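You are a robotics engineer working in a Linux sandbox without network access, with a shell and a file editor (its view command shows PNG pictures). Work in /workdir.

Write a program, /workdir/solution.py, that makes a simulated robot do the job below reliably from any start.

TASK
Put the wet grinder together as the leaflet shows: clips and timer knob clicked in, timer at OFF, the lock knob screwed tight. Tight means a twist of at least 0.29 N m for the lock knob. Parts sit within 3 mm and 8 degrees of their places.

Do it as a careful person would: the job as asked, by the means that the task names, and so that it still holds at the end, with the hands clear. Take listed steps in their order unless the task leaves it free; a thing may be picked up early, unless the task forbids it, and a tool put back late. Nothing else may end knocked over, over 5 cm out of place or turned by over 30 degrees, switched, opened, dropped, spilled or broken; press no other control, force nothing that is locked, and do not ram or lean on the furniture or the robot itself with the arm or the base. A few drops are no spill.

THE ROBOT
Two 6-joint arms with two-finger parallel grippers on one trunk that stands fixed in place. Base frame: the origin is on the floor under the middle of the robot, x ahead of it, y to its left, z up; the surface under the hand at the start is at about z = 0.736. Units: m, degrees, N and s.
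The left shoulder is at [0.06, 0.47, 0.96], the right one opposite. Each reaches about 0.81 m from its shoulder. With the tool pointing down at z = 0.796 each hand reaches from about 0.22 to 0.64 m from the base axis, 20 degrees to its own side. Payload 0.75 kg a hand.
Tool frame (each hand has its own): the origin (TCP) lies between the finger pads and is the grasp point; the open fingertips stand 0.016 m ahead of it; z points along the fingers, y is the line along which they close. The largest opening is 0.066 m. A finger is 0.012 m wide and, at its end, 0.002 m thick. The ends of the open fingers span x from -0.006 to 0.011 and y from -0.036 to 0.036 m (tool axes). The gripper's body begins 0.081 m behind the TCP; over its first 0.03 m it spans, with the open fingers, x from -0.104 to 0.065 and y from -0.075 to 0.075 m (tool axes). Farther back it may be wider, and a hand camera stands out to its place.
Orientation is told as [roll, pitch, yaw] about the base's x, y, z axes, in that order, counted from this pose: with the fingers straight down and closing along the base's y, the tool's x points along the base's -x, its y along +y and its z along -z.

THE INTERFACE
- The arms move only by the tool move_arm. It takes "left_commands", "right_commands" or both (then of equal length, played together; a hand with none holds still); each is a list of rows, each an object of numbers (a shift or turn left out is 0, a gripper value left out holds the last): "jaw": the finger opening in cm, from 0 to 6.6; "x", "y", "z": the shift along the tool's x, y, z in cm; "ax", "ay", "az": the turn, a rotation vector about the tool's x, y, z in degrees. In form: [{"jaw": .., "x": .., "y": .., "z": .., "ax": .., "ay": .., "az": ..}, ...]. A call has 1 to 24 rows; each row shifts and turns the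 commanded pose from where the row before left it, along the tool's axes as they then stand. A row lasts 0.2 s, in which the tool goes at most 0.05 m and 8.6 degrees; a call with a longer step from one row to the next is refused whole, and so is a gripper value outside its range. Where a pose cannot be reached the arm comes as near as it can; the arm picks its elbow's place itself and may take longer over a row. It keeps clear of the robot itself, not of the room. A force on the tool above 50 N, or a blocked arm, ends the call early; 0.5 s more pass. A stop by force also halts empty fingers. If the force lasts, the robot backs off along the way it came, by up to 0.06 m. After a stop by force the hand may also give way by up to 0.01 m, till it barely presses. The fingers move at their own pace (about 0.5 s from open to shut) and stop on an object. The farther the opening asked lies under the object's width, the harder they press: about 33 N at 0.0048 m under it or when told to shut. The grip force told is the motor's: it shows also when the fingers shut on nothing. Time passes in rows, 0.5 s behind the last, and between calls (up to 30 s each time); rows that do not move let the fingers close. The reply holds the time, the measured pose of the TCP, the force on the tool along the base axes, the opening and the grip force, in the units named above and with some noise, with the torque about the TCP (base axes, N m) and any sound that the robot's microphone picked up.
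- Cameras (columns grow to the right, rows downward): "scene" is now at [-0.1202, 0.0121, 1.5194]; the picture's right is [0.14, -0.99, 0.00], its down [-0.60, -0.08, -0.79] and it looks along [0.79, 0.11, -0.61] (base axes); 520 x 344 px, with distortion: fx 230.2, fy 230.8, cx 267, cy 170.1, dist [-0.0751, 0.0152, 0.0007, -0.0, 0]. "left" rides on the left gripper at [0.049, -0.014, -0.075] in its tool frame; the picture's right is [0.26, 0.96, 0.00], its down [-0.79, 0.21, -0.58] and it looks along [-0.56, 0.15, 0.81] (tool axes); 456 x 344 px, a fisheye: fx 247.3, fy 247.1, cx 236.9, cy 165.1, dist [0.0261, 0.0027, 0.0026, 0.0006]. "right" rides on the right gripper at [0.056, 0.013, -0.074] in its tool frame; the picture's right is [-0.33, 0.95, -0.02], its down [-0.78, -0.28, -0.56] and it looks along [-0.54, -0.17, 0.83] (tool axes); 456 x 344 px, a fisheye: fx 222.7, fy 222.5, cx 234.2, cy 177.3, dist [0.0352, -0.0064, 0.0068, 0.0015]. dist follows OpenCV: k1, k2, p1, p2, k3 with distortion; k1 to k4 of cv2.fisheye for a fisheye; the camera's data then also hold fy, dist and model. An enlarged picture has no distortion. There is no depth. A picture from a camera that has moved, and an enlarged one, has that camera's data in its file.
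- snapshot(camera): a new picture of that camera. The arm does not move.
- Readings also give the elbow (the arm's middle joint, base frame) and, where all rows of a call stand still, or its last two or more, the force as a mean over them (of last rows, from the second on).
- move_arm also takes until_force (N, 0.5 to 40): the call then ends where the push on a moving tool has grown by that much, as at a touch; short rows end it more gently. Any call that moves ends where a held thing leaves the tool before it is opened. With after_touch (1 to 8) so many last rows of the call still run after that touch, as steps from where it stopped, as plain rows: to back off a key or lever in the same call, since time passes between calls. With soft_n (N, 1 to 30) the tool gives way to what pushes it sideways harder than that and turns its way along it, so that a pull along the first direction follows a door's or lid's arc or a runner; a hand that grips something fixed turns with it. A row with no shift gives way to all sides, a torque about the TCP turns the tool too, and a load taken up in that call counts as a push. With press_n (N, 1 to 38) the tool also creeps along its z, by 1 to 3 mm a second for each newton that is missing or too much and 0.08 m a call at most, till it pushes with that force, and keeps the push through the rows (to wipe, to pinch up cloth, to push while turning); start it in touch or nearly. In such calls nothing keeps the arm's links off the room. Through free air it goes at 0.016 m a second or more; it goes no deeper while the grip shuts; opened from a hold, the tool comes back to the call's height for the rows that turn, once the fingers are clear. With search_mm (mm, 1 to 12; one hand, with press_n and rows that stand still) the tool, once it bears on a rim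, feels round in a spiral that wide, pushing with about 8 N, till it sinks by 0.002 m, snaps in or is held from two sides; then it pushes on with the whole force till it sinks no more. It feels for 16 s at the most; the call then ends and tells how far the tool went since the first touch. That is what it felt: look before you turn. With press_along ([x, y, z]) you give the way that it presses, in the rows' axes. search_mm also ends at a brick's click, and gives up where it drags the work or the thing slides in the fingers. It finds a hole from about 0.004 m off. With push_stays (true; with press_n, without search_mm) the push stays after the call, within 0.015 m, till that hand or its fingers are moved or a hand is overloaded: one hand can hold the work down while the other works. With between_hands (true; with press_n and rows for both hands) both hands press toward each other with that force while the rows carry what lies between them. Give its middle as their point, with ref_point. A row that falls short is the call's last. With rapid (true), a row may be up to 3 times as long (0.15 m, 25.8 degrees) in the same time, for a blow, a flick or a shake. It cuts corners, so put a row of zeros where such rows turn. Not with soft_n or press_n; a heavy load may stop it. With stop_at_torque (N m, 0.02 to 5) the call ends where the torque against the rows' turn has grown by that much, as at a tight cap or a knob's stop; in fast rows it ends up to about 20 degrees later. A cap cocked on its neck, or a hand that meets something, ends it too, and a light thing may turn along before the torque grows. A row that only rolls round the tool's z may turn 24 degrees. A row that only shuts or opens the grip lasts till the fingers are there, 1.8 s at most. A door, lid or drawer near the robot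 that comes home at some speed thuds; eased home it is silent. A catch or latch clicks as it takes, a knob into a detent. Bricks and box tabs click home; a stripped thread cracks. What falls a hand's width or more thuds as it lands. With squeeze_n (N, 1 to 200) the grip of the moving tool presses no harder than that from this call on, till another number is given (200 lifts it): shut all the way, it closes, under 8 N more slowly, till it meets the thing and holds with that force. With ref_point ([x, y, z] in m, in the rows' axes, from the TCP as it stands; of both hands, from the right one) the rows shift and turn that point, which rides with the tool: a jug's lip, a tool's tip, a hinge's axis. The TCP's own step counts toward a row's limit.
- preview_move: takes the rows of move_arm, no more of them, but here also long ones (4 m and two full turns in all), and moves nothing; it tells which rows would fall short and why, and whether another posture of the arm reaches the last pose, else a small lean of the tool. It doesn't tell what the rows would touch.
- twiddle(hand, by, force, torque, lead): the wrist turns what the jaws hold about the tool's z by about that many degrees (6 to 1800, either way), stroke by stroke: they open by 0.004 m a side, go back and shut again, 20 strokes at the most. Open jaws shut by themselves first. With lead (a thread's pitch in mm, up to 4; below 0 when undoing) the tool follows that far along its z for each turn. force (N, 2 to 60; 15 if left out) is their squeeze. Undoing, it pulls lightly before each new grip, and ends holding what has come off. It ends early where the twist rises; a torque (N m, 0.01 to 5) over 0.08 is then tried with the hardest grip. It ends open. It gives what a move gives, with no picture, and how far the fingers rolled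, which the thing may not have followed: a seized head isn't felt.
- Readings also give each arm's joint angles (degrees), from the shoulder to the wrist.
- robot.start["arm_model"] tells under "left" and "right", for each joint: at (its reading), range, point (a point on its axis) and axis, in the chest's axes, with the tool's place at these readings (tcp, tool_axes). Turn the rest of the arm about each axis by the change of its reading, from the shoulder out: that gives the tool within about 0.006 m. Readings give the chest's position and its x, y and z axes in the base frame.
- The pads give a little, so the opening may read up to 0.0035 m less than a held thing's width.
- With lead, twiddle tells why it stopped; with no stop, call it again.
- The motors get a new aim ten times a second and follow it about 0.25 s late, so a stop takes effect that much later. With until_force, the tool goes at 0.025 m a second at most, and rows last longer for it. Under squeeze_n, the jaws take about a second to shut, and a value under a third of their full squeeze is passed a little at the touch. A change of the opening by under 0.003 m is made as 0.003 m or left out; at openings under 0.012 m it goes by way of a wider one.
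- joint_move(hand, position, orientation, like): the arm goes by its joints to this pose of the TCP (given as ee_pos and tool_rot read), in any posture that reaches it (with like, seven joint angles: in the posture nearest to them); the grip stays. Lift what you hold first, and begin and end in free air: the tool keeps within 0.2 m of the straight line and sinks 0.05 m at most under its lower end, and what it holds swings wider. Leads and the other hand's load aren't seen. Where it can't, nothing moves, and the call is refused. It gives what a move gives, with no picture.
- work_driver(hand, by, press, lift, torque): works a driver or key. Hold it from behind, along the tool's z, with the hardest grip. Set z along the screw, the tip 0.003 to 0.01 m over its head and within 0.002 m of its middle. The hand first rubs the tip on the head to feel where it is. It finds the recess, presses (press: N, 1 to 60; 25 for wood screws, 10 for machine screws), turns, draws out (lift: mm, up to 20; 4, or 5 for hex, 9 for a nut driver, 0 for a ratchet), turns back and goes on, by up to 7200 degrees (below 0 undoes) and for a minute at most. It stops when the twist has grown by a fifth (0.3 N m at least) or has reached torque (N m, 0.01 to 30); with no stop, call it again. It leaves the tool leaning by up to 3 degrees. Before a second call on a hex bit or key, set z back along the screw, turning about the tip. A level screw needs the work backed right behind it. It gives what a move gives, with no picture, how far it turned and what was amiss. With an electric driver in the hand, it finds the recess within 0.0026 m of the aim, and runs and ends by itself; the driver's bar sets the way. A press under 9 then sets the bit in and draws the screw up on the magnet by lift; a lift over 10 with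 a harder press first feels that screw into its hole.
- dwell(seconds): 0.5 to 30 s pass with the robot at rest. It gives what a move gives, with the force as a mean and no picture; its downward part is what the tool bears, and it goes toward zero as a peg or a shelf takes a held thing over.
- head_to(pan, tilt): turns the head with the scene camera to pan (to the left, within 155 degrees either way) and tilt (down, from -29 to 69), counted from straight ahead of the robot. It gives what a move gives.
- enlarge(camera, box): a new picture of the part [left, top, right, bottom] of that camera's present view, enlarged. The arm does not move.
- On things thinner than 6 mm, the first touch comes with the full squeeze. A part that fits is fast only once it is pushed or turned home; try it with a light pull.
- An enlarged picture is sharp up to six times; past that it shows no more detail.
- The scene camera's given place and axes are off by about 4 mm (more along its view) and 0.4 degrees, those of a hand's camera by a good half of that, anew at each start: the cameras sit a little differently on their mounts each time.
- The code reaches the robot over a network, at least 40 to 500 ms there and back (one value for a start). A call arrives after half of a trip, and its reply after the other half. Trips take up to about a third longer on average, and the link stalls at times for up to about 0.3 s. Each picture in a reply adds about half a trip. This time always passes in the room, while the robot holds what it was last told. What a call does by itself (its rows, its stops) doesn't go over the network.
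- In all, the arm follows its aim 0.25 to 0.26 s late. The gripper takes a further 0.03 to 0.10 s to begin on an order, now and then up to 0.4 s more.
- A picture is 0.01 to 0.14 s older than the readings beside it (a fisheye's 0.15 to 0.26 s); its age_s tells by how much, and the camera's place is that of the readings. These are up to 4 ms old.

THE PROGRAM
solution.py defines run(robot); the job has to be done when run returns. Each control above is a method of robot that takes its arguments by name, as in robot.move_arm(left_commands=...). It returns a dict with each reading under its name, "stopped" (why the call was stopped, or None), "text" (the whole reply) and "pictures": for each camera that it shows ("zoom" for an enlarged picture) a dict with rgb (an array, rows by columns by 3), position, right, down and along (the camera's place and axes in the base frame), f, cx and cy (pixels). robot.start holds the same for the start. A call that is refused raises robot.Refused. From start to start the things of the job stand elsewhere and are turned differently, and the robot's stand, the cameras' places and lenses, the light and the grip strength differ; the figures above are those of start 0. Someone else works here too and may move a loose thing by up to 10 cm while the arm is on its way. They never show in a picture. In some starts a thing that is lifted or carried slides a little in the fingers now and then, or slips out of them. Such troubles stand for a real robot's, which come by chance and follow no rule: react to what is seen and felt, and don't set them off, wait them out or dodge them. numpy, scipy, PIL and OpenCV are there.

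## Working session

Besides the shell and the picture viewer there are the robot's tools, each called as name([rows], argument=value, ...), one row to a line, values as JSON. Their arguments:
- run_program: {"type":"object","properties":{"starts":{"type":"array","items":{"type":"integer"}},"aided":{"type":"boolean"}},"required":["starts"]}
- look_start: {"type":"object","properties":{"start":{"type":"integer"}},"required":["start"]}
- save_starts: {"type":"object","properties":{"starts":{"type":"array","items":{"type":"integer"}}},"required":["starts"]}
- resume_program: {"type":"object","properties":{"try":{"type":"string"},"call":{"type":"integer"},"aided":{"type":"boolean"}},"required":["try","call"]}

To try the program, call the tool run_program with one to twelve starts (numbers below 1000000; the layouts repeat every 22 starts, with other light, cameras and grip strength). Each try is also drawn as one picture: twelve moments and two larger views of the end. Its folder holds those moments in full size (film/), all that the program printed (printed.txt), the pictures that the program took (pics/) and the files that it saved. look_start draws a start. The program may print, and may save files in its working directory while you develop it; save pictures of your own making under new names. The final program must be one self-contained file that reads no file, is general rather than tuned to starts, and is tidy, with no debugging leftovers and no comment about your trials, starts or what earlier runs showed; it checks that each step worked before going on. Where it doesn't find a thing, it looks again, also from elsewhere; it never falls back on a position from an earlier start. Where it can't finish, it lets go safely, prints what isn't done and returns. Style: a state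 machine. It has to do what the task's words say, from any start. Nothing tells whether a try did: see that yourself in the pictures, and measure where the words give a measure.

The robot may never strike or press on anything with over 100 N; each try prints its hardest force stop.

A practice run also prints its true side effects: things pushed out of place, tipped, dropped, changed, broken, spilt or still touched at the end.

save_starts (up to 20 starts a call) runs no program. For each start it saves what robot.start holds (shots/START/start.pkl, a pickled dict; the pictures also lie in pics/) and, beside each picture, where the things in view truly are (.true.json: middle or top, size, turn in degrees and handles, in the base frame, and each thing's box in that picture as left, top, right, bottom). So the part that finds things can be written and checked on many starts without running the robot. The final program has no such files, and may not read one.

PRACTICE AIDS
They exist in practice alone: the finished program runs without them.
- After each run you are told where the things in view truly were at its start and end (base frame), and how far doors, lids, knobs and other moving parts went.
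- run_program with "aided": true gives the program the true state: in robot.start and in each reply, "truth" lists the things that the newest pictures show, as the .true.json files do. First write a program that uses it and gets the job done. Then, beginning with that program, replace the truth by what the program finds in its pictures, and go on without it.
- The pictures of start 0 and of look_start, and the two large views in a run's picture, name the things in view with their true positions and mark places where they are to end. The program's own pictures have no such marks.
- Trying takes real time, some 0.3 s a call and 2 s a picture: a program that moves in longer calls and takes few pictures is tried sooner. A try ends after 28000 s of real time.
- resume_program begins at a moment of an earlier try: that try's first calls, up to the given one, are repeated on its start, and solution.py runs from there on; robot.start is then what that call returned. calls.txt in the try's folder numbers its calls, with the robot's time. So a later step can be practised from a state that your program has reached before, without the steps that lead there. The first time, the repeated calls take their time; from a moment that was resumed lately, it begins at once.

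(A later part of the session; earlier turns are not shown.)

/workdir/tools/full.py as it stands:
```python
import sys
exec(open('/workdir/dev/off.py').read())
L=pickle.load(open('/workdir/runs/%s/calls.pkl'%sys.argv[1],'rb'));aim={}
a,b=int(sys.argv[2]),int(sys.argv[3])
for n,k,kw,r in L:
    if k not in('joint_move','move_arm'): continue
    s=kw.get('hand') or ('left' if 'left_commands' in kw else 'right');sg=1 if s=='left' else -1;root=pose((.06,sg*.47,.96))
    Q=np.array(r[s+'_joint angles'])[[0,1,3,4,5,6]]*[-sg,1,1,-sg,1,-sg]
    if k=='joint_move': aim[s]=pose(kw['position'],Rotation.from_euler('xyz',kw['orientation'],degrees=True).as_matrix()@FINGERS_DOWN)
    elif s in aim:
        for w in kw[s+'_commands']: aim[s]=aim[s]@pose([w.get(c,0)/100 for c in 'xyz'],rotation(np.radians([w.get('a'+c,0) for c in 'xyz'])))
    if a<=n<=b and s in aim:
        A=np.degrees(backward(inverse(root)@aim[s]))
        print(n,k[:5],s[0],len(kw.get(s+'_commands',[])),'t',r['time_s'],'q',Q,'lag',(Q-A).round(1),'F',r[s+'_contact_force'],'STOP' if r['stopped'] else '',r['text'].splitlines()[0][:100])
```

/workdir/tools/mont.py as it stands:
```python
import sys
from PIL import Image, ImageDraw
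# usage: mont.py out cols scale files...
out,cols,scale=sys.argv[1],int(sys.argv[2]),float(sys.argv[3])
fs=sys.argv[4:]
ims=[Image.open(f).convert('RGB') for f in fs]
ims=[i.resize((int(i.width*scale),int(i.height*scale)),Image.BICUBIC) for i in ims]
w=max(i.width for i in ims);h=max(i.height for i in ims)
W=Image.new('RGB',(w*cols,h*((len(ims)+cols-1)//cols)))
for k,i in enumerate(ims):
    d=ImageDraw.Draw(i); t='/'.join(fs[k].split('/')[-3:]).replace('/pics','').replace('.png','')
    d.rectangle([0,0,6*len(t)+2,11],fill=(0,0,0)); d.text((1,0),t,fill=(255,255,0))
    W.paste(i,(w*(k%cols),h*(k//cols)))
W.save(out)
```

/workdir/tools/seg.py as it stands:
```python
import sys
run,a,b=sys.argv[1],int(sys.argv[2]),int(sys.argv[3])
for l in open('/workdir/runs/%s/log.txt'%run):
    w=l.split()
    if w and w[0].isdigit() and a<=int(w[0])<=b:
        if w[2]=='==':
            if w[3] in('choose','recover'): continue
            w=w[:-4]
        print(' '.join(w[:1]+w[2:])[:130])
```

run_program(starts=[151,152,153,155,164,167,168])

```text
start 151: the program ran to its end; ended at 997 s after 530 calls; force stops 0; side effects: none; picture: runs/082_start151/film.png
truly, at the start (base frame, m): grinder motor base middle [0.506, -0.103, 0.853], turned -87.0 degrees; drive coupling middle [0.364, -0.299, 0.758], turned 175.0 degrees; grinder drum middle [0.359, 0.182, 0.796], turned -161.0 degrees; seal collar middle [0.374, -0.379, 0.757], turned -159.0 degrees; roller cradle middle [0.634, -0.344, 0.785], turned -111.0 degrees; roller stone middle [0.516, -0.313, 0.781], turned 95.0 degrees; batter wiper middle [0.678, -0.485, 0.774], turned 170.0 degrees; roller stone middle [0.524, -0.407, 0.781], turned 98.0 degrees; batter wiper middle [0.547, -0.522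, 0.774], turned 178.0 degrees; pressure sleeve middle [0.523, 0.247, 0.761], turned -136.0 degrees; thrust washer middle [0.39, -0.476, 0.756], turned 140.0 degrees; drum cover middle [0.699, 0.192, 0.764], turned 58.0 degrees; axle clip middle [0.436, -0.302, 0.757], turned 173.0 degrees; axle clip middle [0.421, -0.338, 0.757], turned -38.0 degrees; lock knob middle [0.405, -0.542, 0.766], turned -99.0 degrees; timer knob middle [0.445, -0.475, 0.764], turned 1.0 degrees
truly, at the end (base frame, m): grinder motor base middle [0.368, -0.087, 0.853], turned -81.0 degrees; grinder drum middle [0.389, -0.083, 0.883], turned 108.0 degrees; seal collar middle [0.389, -0.083, 0.892], turned -140.0 degrees; roller cradle middle [0.39, -0.084, 0.891], turned -81.0 degrees; roller stone middle [0.396, -0.128, 0.88], turned -81.0 degrees; batter wiper middle [0.453, -0.074, 0.888], turned -81.0 degrees; roller stone middle [0.383, -0.038, 0.88], turned 100.0 degrees; batter wiper middle [0.327, -0.094, 0.888], turned 99.0 degrees; pressure sleeve middle [0.389, -0.084, 0.934], turned -128.0 degrees; thrust washer middle [0.389, -0.084, 0.948], turned -170.0 degrees; drum cover middle [0.39, -0.083, 0.935], turned 20.0 degrees; axle clip middle [0.378, -0.009, 0.899], turned -82.0 degrees; axle clip middle [0.401, -0.158, 0.899], turned 104.0 degrees; lock knob middle [0.389, -0.084, 0.967], turned 15.0 degrees; timer knob middle [0.277, -0.168, 0.84], turned -81.0 degrees; parts board middle [0.526, -0.413, 0.749], turned -85.0 degrees
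The grinder is put together.
left: []

start 152: the program ran to its end; ended at 1069 s after 565 calls; force stops 0; side effects: none; picture: runs/082_start152/film.png
truly, at the start (base frame, m): grinder motor base middle [0.566, -0.02, 0.843], turned -78.0 degrees; drive coupling middle [0.417, -0.205, 0.753], turned -47.0 degrees; grinder drum middle [0.388, 0.289, 0.792], turned 112.0 degrees; seal collar middle [0.405, -0.272, 0.752], turned 162.0 degrees; roller cradle middle [0.689, -0.275, 0.778], turned -69.0 degrees; roller stone middle [0.573, -0.208, 0.774], turned 97.0 degrees; batter wiper middle [0.716, -0.414, 0.768], turned -175.0 degrees; roller stone middle [0.578, -0.325, 0.774], turned 92.0 degrees; batter wiper middle [0.612, -0.418, 0.768], turned -153.0 degrees; pressure sleeve middle [0.551, 0.395, 0.758], turned -71.0 degrees; thrust washer middle [0.447, -0.341, 0.752], turned -125.0 degrees; drum cover middle [0.749, 0.274, 0.761], turned -33.0 degrees; axle clip middle [0.501, -0.235, 0.752], turned -176.0 degrees; axle clip middle [0.488, -0.307, 0.759], turned 91.0 degrees; lock knob middle [0.415, -0.433, 0.761], turned -52.0 degrees; timer knob middle [0.508, -0.365, 0.759], turned -103.0 degrees
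truly, at the end (base frame, m): grinder motor base middle [0.44, -0.009, 0.843], turned -74.0 degrees; grinder drum middle [0.459, -0.003, 0.872], turned 39.0 degrees; roller cradle middle [0.459, -0.003, 0.88], turned -74.0 degrees; roller stone middle [0.471, -0.046, 0.868], turned 106.0 degrees; batter wiper middle [0.518, 0.013, 0.877], turned -76.0 degrees; roller stone middle [0.447, 0.04, 0.868], turned 106.0 degrees; batter wiper middle [0.401, -0.02, 0.877], turned 106.0 degrees; pressure sleeve middle [0.46, -0.003, 0.92], turned -66.0 degrees; thrust washer middle [0.459, -0.003, 0.933], turned -137.0 degrees; drum cover middle [0.459, -0.002, 0.92], turned -12.0 degrees; axle clip middle [0.44, 0.065, 0.886], turned -73.0 degrees; axle clip middle [0.479, -0.072, 0.886], turned 107.0 degrees; lock knob middle [0.459, -0.003, 0.951], turned -38.0 degrees; timer knob middle [0.364, -0.095, 0.831], turned -72.0 degrees
the sleeve is not where it was
The grinder is put together.
left: []

start 153: the simulator could not run this start; take another

start 155: the program ran to its end; ended at 1533 s after 766 calls; force stops 5, the hardest at 50 N; side effects: none; picture: runs/082_start155/film.png
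truly, at the start (base frame, m): grinder motor base middle [0.552, 0.001, 0.847], turned 101.0 degrees; drive coupling middle [0.389, -0.302, 0.754], turned -85.0 degrees; grinder drum middle [0.405, 0.322, 0.793], turned 167.0 degrees; seal collar middle [0.489, -0.312, 0.753], turned 4.0 degrees; roller cradle middle [0.688, -0.251, 0.78], turned -126.0 degrees; roller stone middle [0.552, -0.254, 0.776], turned -76.0 degrees; batter wiper middle [0.709, -0.368, 0.769], turned 136.0 degrees; roller stone middle [0.573, -0.351, 0.775], turned 104.0 degrees; batter wiper middle [0.587, -0.411, 0.769], turned 87.0 degrees; thrust washer middle [0.439, -0.411, 0.752], turned 4.0 degrees; drum cover middle [0.682, 0.271, 0.761], turned 150.0 degrees; axle clip middle [0.443, -0.353, 0.753], turned -46.0 degrees; axle clip middle [0.545, -0.443, 0.753], turned 51.0 degrees; lock knob middle [0.438, -0.49, 0.762], turned 125.0 degrees; timer knob middle [0.508, -0.374, 0.76], turned 121.0 degrees; parts board middle [0.572, -0.347, 0.745], turned -76.0 degrees
truly, at the end (base frame, m): grinder motor base middle [0.444, 0.0, 0.847], turned 104.0 degrees; grinder drum middle [0.423, -0.005, 0.877], turned 133.0 degrees; seal collar middle [0.423, -0.005, 0.886], turned 61.0 degrees; roller cradle middle [0.423, -0.005, 0.885], turned -76.0 degrees; roller stone middle [0.412, 0.037, 0.873], turned -77.0 degrees; batter wiper middle [0.484, 0.01, 0.882], turned -76.0 degrees; roller stone middle [0.433, -0.048, 0.873], turned -76.0 degrees; batter wiper middle [0.362, -0.021, 0.882], turned 104.0 degrees; pressure sleeve middle [0.423, -0.005, 0.927], turned 160.0 degrees; thrust washer middle [0.422, -0.005, 0.941], turned 96.0 degrees; drum cover middle [0.422, -0.004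, 0.928], turned 109.0 degrees; axle clip middle [0.44, -0.077, 0.892], turned -75.0 degrees; axle clip middle [0.405, 0.066, 0.892], turned -72.0 degrees; lock knob middle [0.423, -0.005, 0.96], turned 70.0 degrees; timer knob middle [0.526, 0.086, 0.835], turned 105.0 degrees
the left arm was stopped: stopped in row 18 (left hand): the force on the tool passed its limit at 50 N (the readings are from after the stop); the commanded pose is now the measured one
the left hand has not got to its goal
the left hand has not got to its goal
the right hand has not got to its goal
the fingers did not get hold of the wiper
the fingers did not get hold of the wiper
the fingers did not get hold of the wiper
The grinder is put together.
left: []

start 164: the program ran to its end; ended at 980 s after 479 calls; force stops 0; side effects: none; picture: runs/082_start164/film.png
truly, at the start (base frame, m): grinder motor base middle [0.532, -0.067, 0.852], turned -90.0 degrees; drive coupling middle [0.289, -0.261, 0.758], turned -79.0 degrees; grinder drum middle [0.417, 0.165, 0.796], turned -160.0 degrees; seal collar middle [0.399, -0.34, 0.757], turned -58.0 degrees; roller cradle middle [0.587, -0.307, 0.784], turned -89.0 degrees; roller stone middle [0.476, -0.287, 0.78], turned 92.0 degrees; batter wiper middle [0.575, -0.447, 0.773], turned -107.0 degrees; roller stone middle [0.48, -0.366, 0.78], turned 87.0 degrees; batter wiper middle [0.453, -0.462, 0.773], turned -15.0 degrees; pressure sleeve middle [0.542, 0.3, 0.761], turned -18.0 degrees; thrust washer middle [0.336, -0.428, 0.756], turned 48.0 degrees; drum cover middle [0.742, 0.2, 0.764], turned 23.0 degrees; axle clip middle [0.419, -0.266, 0.757], turned 96.0 degrees; axle clip middle [0.312,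 -0.387, 0.757], turned 136.0 degrees; lock knob middle [0.28, -0.474, 0.756], turned 120.0 degrees; timer knob middle [0.382, -0.433, 0.764], turned 40.0 degrees
truly, at the end (base frame, m): grinder motor base middle [0.367, -0.066, 0.852], turned -88.0 degrees; grinder drum middle [0.389, -0.065, 0.882], turned -140.0 degrees; seal collar middle [0.389, -0.065, 0.891], turned -29.0 degrees; roller cradle middle [0.389, -0.065, 0.891], turned -88.0 degrees; roller stone middle [0.388, -0.018, 0.879], turned -88.0 degrees; batter wiper middle [0.452, -0.063, 0.888], turned -88.0 degrees; roller stone middle [0.39, -0.112, 0.879], turned 92.0 degrees; batter wiper middle [0.326, -0.068, 0.888], turned 92.0 degrees; pressure sleeve middle [0.389, -0.065, 0.933], turned -25.0 degrees; thrust washer middle [0.388, -0.065, 0.947], turned 42.0 degrees; drum cover middle [0.742, 0.2, 0.764], turned 23.0 degrees; axle clip middle [0.386, 0.01, 0.898], turned -85.0 degrees; axle clip middle [0.392, -0.14, 0.898], turned 90.0 degrees; lock knob middle [0.845, 0.515, 0.756], turned -100.0 degrees; timer knob middle [0.382, -0.432, 0.764], turned 40.0 degrees; parts board middle [0.481, -0.389, 0.749], turned -88.0 degrees
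the lock knob has turned in the fingers
the lock knob is not where it was
no good hold brings the lock knob to its place
no good hold brings the lock knob to its place
no good hold brings the lock knob to its place
no good hold brings the lock knob to its place
no good hold brings the lock knob to its place
no good hold brings the lock knob to its place
no good hold brings the lock knob to its place
no good hold brings the lock knob to its place
no good hold brings the lock knob to its place
Not put on: lock knob, cover, timer knob
left: ['lock knob']

start 167: the program ran to its end; ended at 764 s after 340 calls; force stops 0; side effects: none; picture: runs/082_start167/film.png
truly, at the start (base frame, m): grinder motor base middle [0.513, -0.013, 0.857], turned 84.0 degrees; drive coupling middle [0.365, -0.192, 0.763], turned 116.0 degrees; grinder drum middle [0.37, 0.324, 0.802], turned 8.0 degrees; seal collar middle [0.474, -0.402, 0.762], turned -3.0 degrees; roller cradle middle [0.643, -0.262, 0.789], turned 54.0 degrees; roller stone middle [0.517, -0.218, 0.785], turned 88.0 degrees; batter wiper middle [0.625, -0.384, 0.778], turned -178.0 degrees; roller stone middle [0.514, -0.328, 0.785], turned 80.0 degrees; batter wiper middle [0.536, -0.394, 0.778], turned -137.0 degrees; pressure sleeve middle [0.56, 0.352, 0.767], turned 65.0 degrees; thrust washer middle [0.377, -0.308, 0.761], turned -108.0 degrees; drum cover middle [0.68, 0.264, 0.77], turned -109.0 degrees; axle clip middle [0.451, -0.227, 0.762], turned -119.0 degrees; axle clip middle [0.455, -0.281, 0.762], turned 116.0 degrees; lock knob middle [0.293, -0.371, 0.762], turned 75.0 degrees; timer knob middle [0.428, -0.351, 0.769], turned -34.0 degrees
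truly, at the end (base frame, m): grinder motor base middle [0.417, -0.025, 0.857], turned 87.0 degrees; grinder drum middle [0.395, -0.024, 0.887], turned -94.0 degrees; roller cradle middle [0.395, -0.024, 0.895], turned 86.0 degrees; roller stone middle [0.391, -0.069, 0.883], turned -94.0 degrees; batter wiper middle [0.625, -0.385, 0.778], turned -178.0 degrees; roller stone middle [0.398, 0.024, 0.883], turned 86.0 degrees; batter wiper middle [0.536, -0.394, 0.778], turned -137.0 degrees; pressure sleeve middle [0.56, 0.352, 0.767], turned 65.0 degrees; thrust washer middle [0.377, -0.308, 0.761], turned -108.0 degrees; drum cover middle [0.68, 0.264, 0.77], turned -109.0 degrees; axle clip middle [0.45, 0.029, 0.86], turned -75.0 degrees; axle clip middle [0.39, -0.097, 0.902], turned 85.0 degrees; lock knob middle [0.293, -0.371, 0.762], turned 75.0 degrees; timer knob middle [0.428, -0.351, 0.769], turned -34.0 degrees; parts board middle [0.515, -0.317, 0.754], turned -92.0 degrees
the right arm was stopped: stopped in row 4 (right hand): the held thing left the tool; the commanded pose is now the measured one
the stone has slipped out of the fingers
the right arm was stopped: stopped in row 13 (right hand): the held thing left the tool; the commanded pose is now the measured one
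the clip has slipped out of the fingers
no good hold brings the clip to its place
no good hold brings the clip to its place
no good hold brings the clip to its place
no good hold brings the clip to its place
no good hold brings the clip to its place
the left hand has not got to its goal
the left hand has not got to its goal
the left hand has not got to its goal
the left hand has not got to its goal
Not put on: clip, wiper, wiper, sleeve, washer, lock knob, cover, timer knob
left: ['clip']

start 168: the program ran to its end; ended at 1062 s after 538 calls; force stops 0; side effects: none; picture: runs/082_start168/film.png
truly, at the start (base frame, m): grinder motor base middle [0.557, 0.007, 0.849], turned 96.0 degrees; drive coupling middle [0.432, -0.193, 0.755], turned -83.0 degrees; grinder drum middle [0.466, 0.245, 0.794], turned 131.0 degrees; seal collar middle [0.421, -0.261, 0.754], turned -108.0 degrees; roller cradle middle [0.69, -0.247, 0.781], turned 79.0 degrees; roller stone middle [0.572, -0.22, 0.777], turned -88.0 degrees; batter wiper middle [0.702, -0.394, 0.77], turned -10.0 degrees; roller stone middle [0.578, -0.309, 0.778], turned 80.0 degrees; batter wiper middle [0.587, -0.414, 0.77], turned -3.0 degrees; pressure sleeve middle [0.574, 0.383, 0.759], turned 86.0 degrees; thrust washer middle [0.412, -0.362, 0.753], turned 129.0 degrees; drum cover middle [0.696, 0.29, 0.762], turned 122.0 degrees; axle clip middle [0.513, -0.214, 0.754], turned -53.0 degrees; axle clip middle [0.481, -0.305, 0.761], turned 69.0 degrees; lock knob middle [0.375, -0.415, 0.753], turned -67.0 degrees; timer knob middle [0.495, -0.388, 0.761], turned 117.0 degrees
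truly, at the end (base frame, m): grinder motor base middle [0.452, 0.007, 0.849], turned 97.0 degrees; grinder drum middle [0.43, 0.004, 0.879], turned 127.0 degrees; seal collar middle [0.43, 0.005, 0.888], turned -36.0 degrees; roller cradle middle [0.43, 0.004, 0.887], turned -83.0 degrees; roller stone middle [0.425, 0.051, 0.875], turned 97.0 degrees; batter wiper middle [0.367, -0.003, 0.884], turned 97.0 degrees; roller stone middle [0.435, -0.042, 0.875], turned 97.0 degrees; batter wiper middle [0.493, 0.011, 0.884], turned -83.0 degrees; pressure sleeve middle [0.43, 0.004, 0.929], turned 57.0 degrees; thrust washer middle [0.43, 0.004, 0.943], turned -136.0 degrees; drum cover middle [0.431, 0.003, 0.93], turned 78.0 degrees; axle clip middle [0.421, 0.078, 0.894], turned -83.0 degrees; axle clip middle [0.439, -0.07, 0.894], turned 95.0 degrees; lock knob middle [0.43, 0.004, 0.962], turned -22.0 degrees; timer knob middle [0.544, 0.083, 0.836], turned 98.0 degrees
The grinder is put together.
left: []
```

```bash
cd /workdir; n=$(grep -m1 'plan lock' runs/082_start164/log.txt | cut -d' ' -f1); python tools/seg.py 082_start164 $n $((n+50)) | cut -c1-120 | head -60; grep 'found lock' runs/082_start164/log.txt | head -2
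```

```text
344 look 12 base:0.58/45 crad:0.74/435 ston:0.37/213 wash:0.82/122
344 seated washer True [-0.431, -0.05, -0.0, 0.036, 0.163, 0.093]
344 == tick_off washer
344 plan lock knob right 0.165 5.1 False 0.0
344 == pick lock knob
347 look 2 lock:0.53/193
347 look 2 lock:0.61/192
349 at grip [0.7, -0.3, 1.8]
350 width 39.4 40.1
351 == carry lock knob
353 == align lock knob
354 look 10 crad:0.73/450 ston:0.30/130 lock:0.44/193
354 look 10 crad:0.72/459 ston:0.32/134 lock:0.59/194
354 look 11 crad:0.73/460 ston:0.32/134 wipe:0.16/8 lock:0.63/187
354 look 10 crad:0.73/460 ston:0.32/134 lock:0.60/177
354 held [74.3, 72.0, 62.9, 76.6]
354 align [0.1, -3.1, 6.4, 1.2, 6.8, -4.1] [-3.6, -0.0, 7.1, 1.5, -10.6, 0.6]
356 look 10 crad:0.72/376 ston:0.35/113 lock:0.56/173
356 look 10 crad:0.72/382 ston:0.34/114 lock:0.56/167
356 look 10 crad:0.72/383 ston:0.34/115 lock:0.56/168
356 look 10 crad:0.72/381 ston:0.35/113 lock:0.62/150
356 held [96.3, 74.0, 35.4, 77.2]
356 TROUBLE the lock knob has turned in the fingers
357 look 10 base:0.87/148 crad:0.56/217
357 == carry lock knob
358 == align lock knob
359 look 11 base:0.95/41 crad:0.77/353 lock:0.35/145
359 look 11 base:0.95/41 crad:0.75/360 lock:0.28/170
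359 look 11 base:0.95/41 crad:0.69/403 lock:0.32/181
359 look 11 base:0.95/41 crad:0.77/353 lock:0.36/143
359 held [71.4, 40.2, -11.4, 55.4]
359 align [-0.1, 0.4, -3.7, 1.4, 2.7, 0.6] [-5.3, -0.0, 6.8, 2.1, -14.9, 1.1]
362 == start_thread lock knob
365 look 9 base:0.96/47 crad:0.72/277 lock:0.43/173
365 look 10 base:0.96/47 crad:0.63/327 ston:0.40/78 wipe:0.33/16 lock:0.41/182
365 look 10 base:0.96/47 crad:0.61/332 wipe:0.26/19 lock:0.41/177
365 look 9 base:0.96/47 crad:0.60/333 lock:0.59/194
365 held [69.0, 50.9, 32.3, 51.6]
365 thread [-1.1, -1.0, 7.6, 3.2, -1.8, 0.5]
365 == release lock knob
367 SOUND ['heard: thud, thud, thud, thud']
369 look 11 base:0.96/71 crad:0.67/238 lock:0.36/153
369 look 11 base:0.96/71 crad:0.69/233 lock:0.47/181
369 seated lock knob True [3.7, -0.3, 6.6, -0.0, 0.2, 0.5]
369 plan lock knob right 0.063 9.9 False 0.0
369 == pick lock knob
372 look 10 crad:0.63/332 lock:0.14/196
372 look 10 crad:0.68/254 ston:0.40/121 lock:0.47/191
372 TROUBLE the lock knob is not where it was
376 look 10 base:0.84/159 crad:0.59/216
376 == find lock knob
377 look 10 base:0.85/159 crad:0.59/218 ston:0.40/105 wipe:0.40/28
379 look 1 lock:0.20/204
379 in seat lock knob 0.196 0.259 0.504
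381 found lock knob 0.582 0.0 [0.831, 0.508, 0.739]
381 == examine lock knob
383 look 1 lock:0.43/153
383 look 1 lock:0.71/140
385 look 1 lock:0.29/151
385 look 1 lock:0.71/138
12 5s found lock knob 0.631 0.0 [0.272, -0.466, 0.752]
381 780s found lock knob 0.582 0.0 [0.831, 0.508, 0.739]
```

```bash
cd /workdir && python tools/mont.py /tmp/m.jpg 3 0.9 runs/082_start164/v347.jpg runs/082_start164/v354.jpg runs/082_start164/v356.jpg runs/082_start164/v359.jpg runs/082_start164/v365.jpg runs/082_start164/v369.jpg; grep -h -o 'lock knob middle[^;]*' runs/*/printed.txt | head -3; for d in runs/07[1-9]* runs/082*; do grep -m1 'found lock' $d/log.txt | awk -v d=$d '{printf "%s:%s ", substr(d,15), $6}'; done
```

```text
108:0.774 109:0.77 110:0.764 111:0.764 112:0.735 113:0.724 114:0.756 115:0.544 116:0.719 117:0.768 118:0.698 119:0.767 120:0.661 121:0.776 122:0.778 123:0.676 124:0.663 125:0.761 128:0.585 129:0.755 130:0.769 131:0.763 132:0.761 136:0.766 139:0.75 142:0.616 150:0.687 151:0.684 152:0.766 155:0.759 164:0.631 167:0.716 168:0.646 grep: runs/072_start79/log.txt: No such file or directory
```

View /tmp/m.jpg

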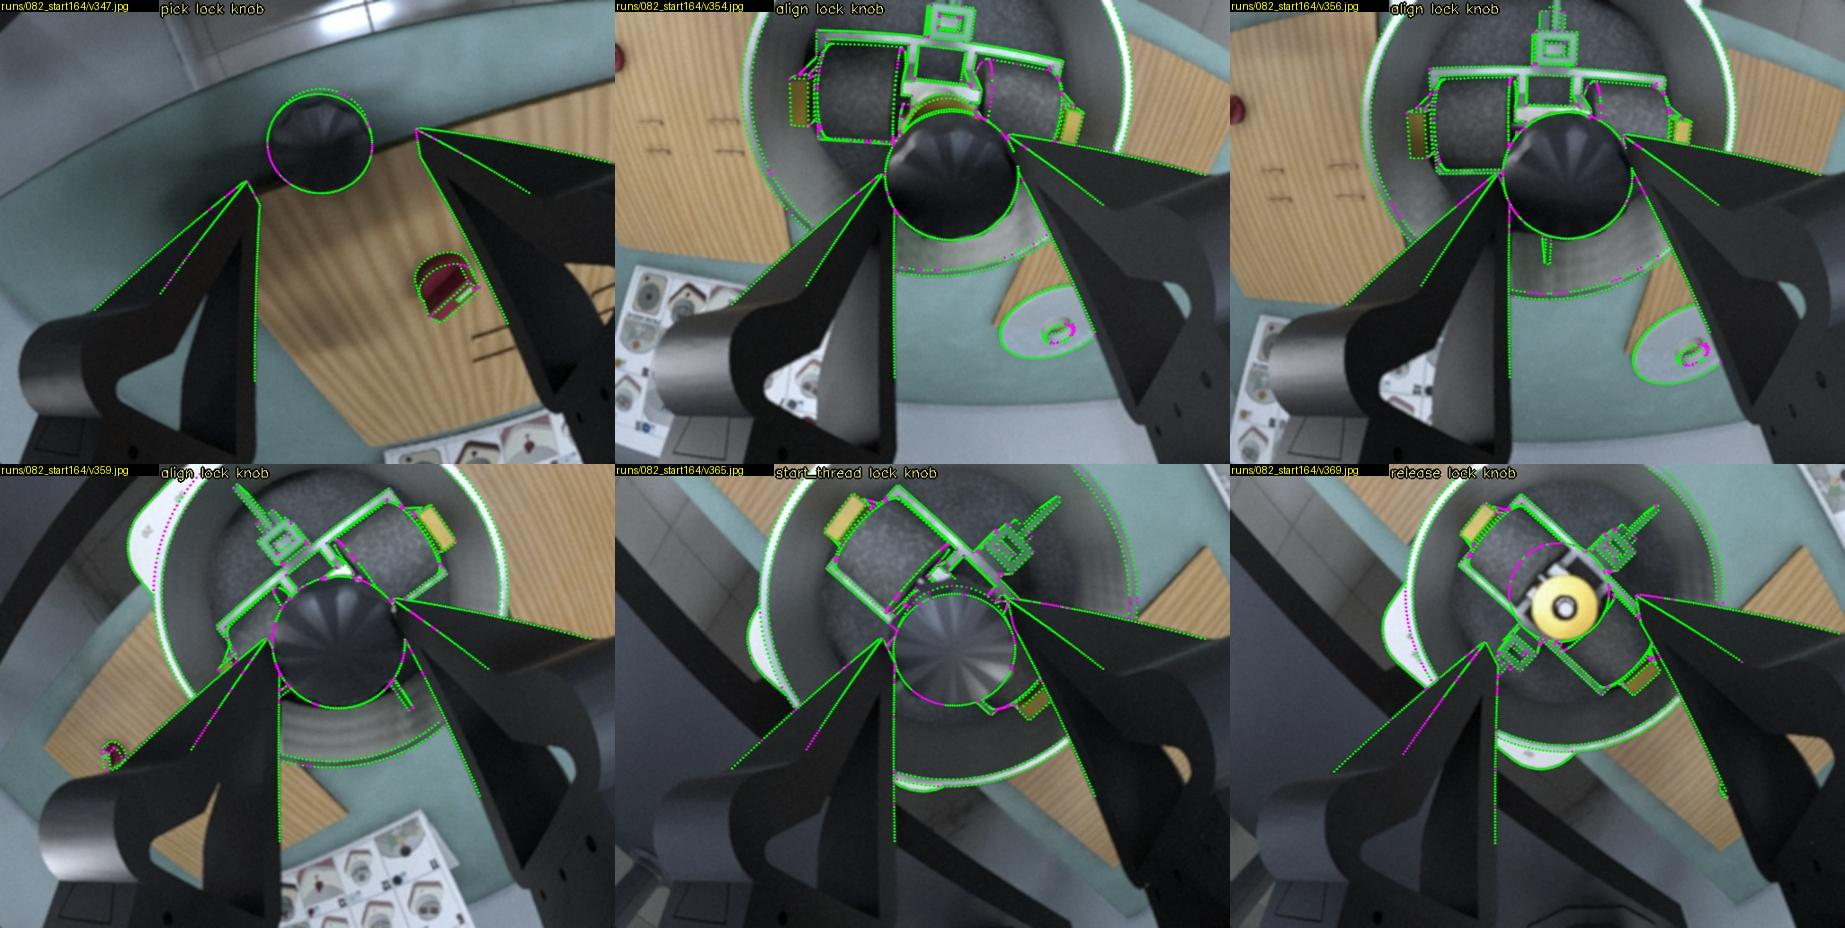

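```bash
cd /workdir && n=$(grep -m1 'clip has slipped' runs/082_start167/log.txt | cut -d' ' -f1); python tools/seg.py 082_start167 $((n-8)) 400 | grep -v -E 'look [0-9]+ base:[0-9./]+ crad:[0-9./]+( ston:[0-9./]+)*$' | cut -c1-100 | head -64; python tools/full.py 082_start167 331 340
```

```text
256 look 5 base:0.84/239 clip:0.85/70
258 at grip [0.79, 0.465, 0.504]
259 width 24.1 25.1
260 == carry clip
262 SOUND ['heard: thud']
262 TROUBLE the right arm was stopped: stopped in row 13 (right hand): the held thing left the tool;
262 TROUBLE the clip has slipped out of the fingers
267 == find clip
271 found clip 0.58 0.084 [0.408, 0.057, 0.855]
271 == examine clip
273 TROUBLE no good hold brings the clip to its place
277 == examine clip
279 look 7 base:0.73/163 crad:0.45/121 clip:0.39/23
279 look 7 base:0.73/163 crad:0.45/121 clip:0.39/23
279 TROUBLE no good hold brings the clip to its place
283 == find clip
287 found clip 0.457 0.032 [0.413, 0.061, 0.854]
287 == examine clip
289 look 7 base:0.70/174 crad:0.49/113 clip:0.39/23
289 look 7 base:0.70/174 crad:0.49/113 clip:0.39/23
289 TROUBLE no good hold brings the clip to its place
293 == examine clip
295 TROUBLE no good hold brings the clip to its place
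299 == find clip
305 look 9 base:0.74/140 crad:0.55/235 ston:0.38/68 ston:0.19/67 wipe:0.29/9
309 found clip 0.486 0.0 [0.412, 0.054, 0.854]
309 == examine clip
312 TROUBLE no good hold brings the clip to its place
316 plan clip left 283.3 88.1 True 0.0
316 == pick clip
317 TROUBLE the left hand has not got to its goal
322 plan clip left 266.7 88.1 True 0.0
322 == pick clip
323 TROUBLE the left hand has not got to its goal
328 plan clip left 255.7 88.1 True 0.0
328 == pick clip
329 TROUBLE the left hand has not got to its goal
334 plan clip left 257.1 88.2 True 0.0
334 == pick clip
335 TROUBLE the left hand has not got to its goal
340 == finish clip
331 joint l 0 t 739.3 q [ -25.8   39.2   97.1 -111.7   79.3  -52.4] lag [ 0.1  1.3  0.2 -0.3  0.2  0.6] F [7.0, -2.8, -2.6]  time_s: 739.3
332 move_ l 21 t 744.2 q [ -5.8 -31.8 116.3  -5.7  97.   -6.7] lag [ 0.1  1.1 -0.2 -0.4 -0.   0.2] F [12.3, -3.7, 6.7]  time_s: 744.2
333 joint l 0 t 745.1 q [ -5.9 -31.8 116.3  -5.6  97.1  -6.8] lag [ 0.   0.2  0.1  0.1 -0.1 -0.1] F [-0.1, -0.4, -1.0]  time_s: 745.1
335 move_ l 22 t 755.8 q [ -25.8   38.7   97.4 -111.4   78.7  -53.6] lag [ 0.5 -3.4 -0.3 -1.3  0.9  1.3] F [-14.6, 10.8, 28.7]  time_s: 755.8
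336 move_ l 1 t 756.9 q [ -26.    38.9   97.4 -111.7   78.9  -53. ] lag [ 0.3 -3.2 -0.3 -1.6  1.1  1.9] F [-13.0, 8.7, 29.0]  time_s: 756.9
337 joint l 0 t 757.8 q [ -26.    38.9   97.4 -111.8   79.   -52.7] lag [ 0.1  1.2  0.1 -0.4  0.3  0.6] F [7.3, -2.1, -1.6]  time_s: 757.8
338 move_ l 21 t 762.7 q [ -5.9 -31.7 116.2  -5.4  96.7  -7.2] lag [ 0.   1.2 -0.3 -0.1 -0.2 -0.1] F [11.7, -2.3, 5.3]  time_s: 762.7
339 joint l 0 t 763.6 q [ -5.9 -31.7 116.2  -5.7  96.9  -6.8] lag [ 0.   0.3  0.   0.  -0.3 -0.1] F [5.9, -2.1, 2.4]  time_s: 763.6
```

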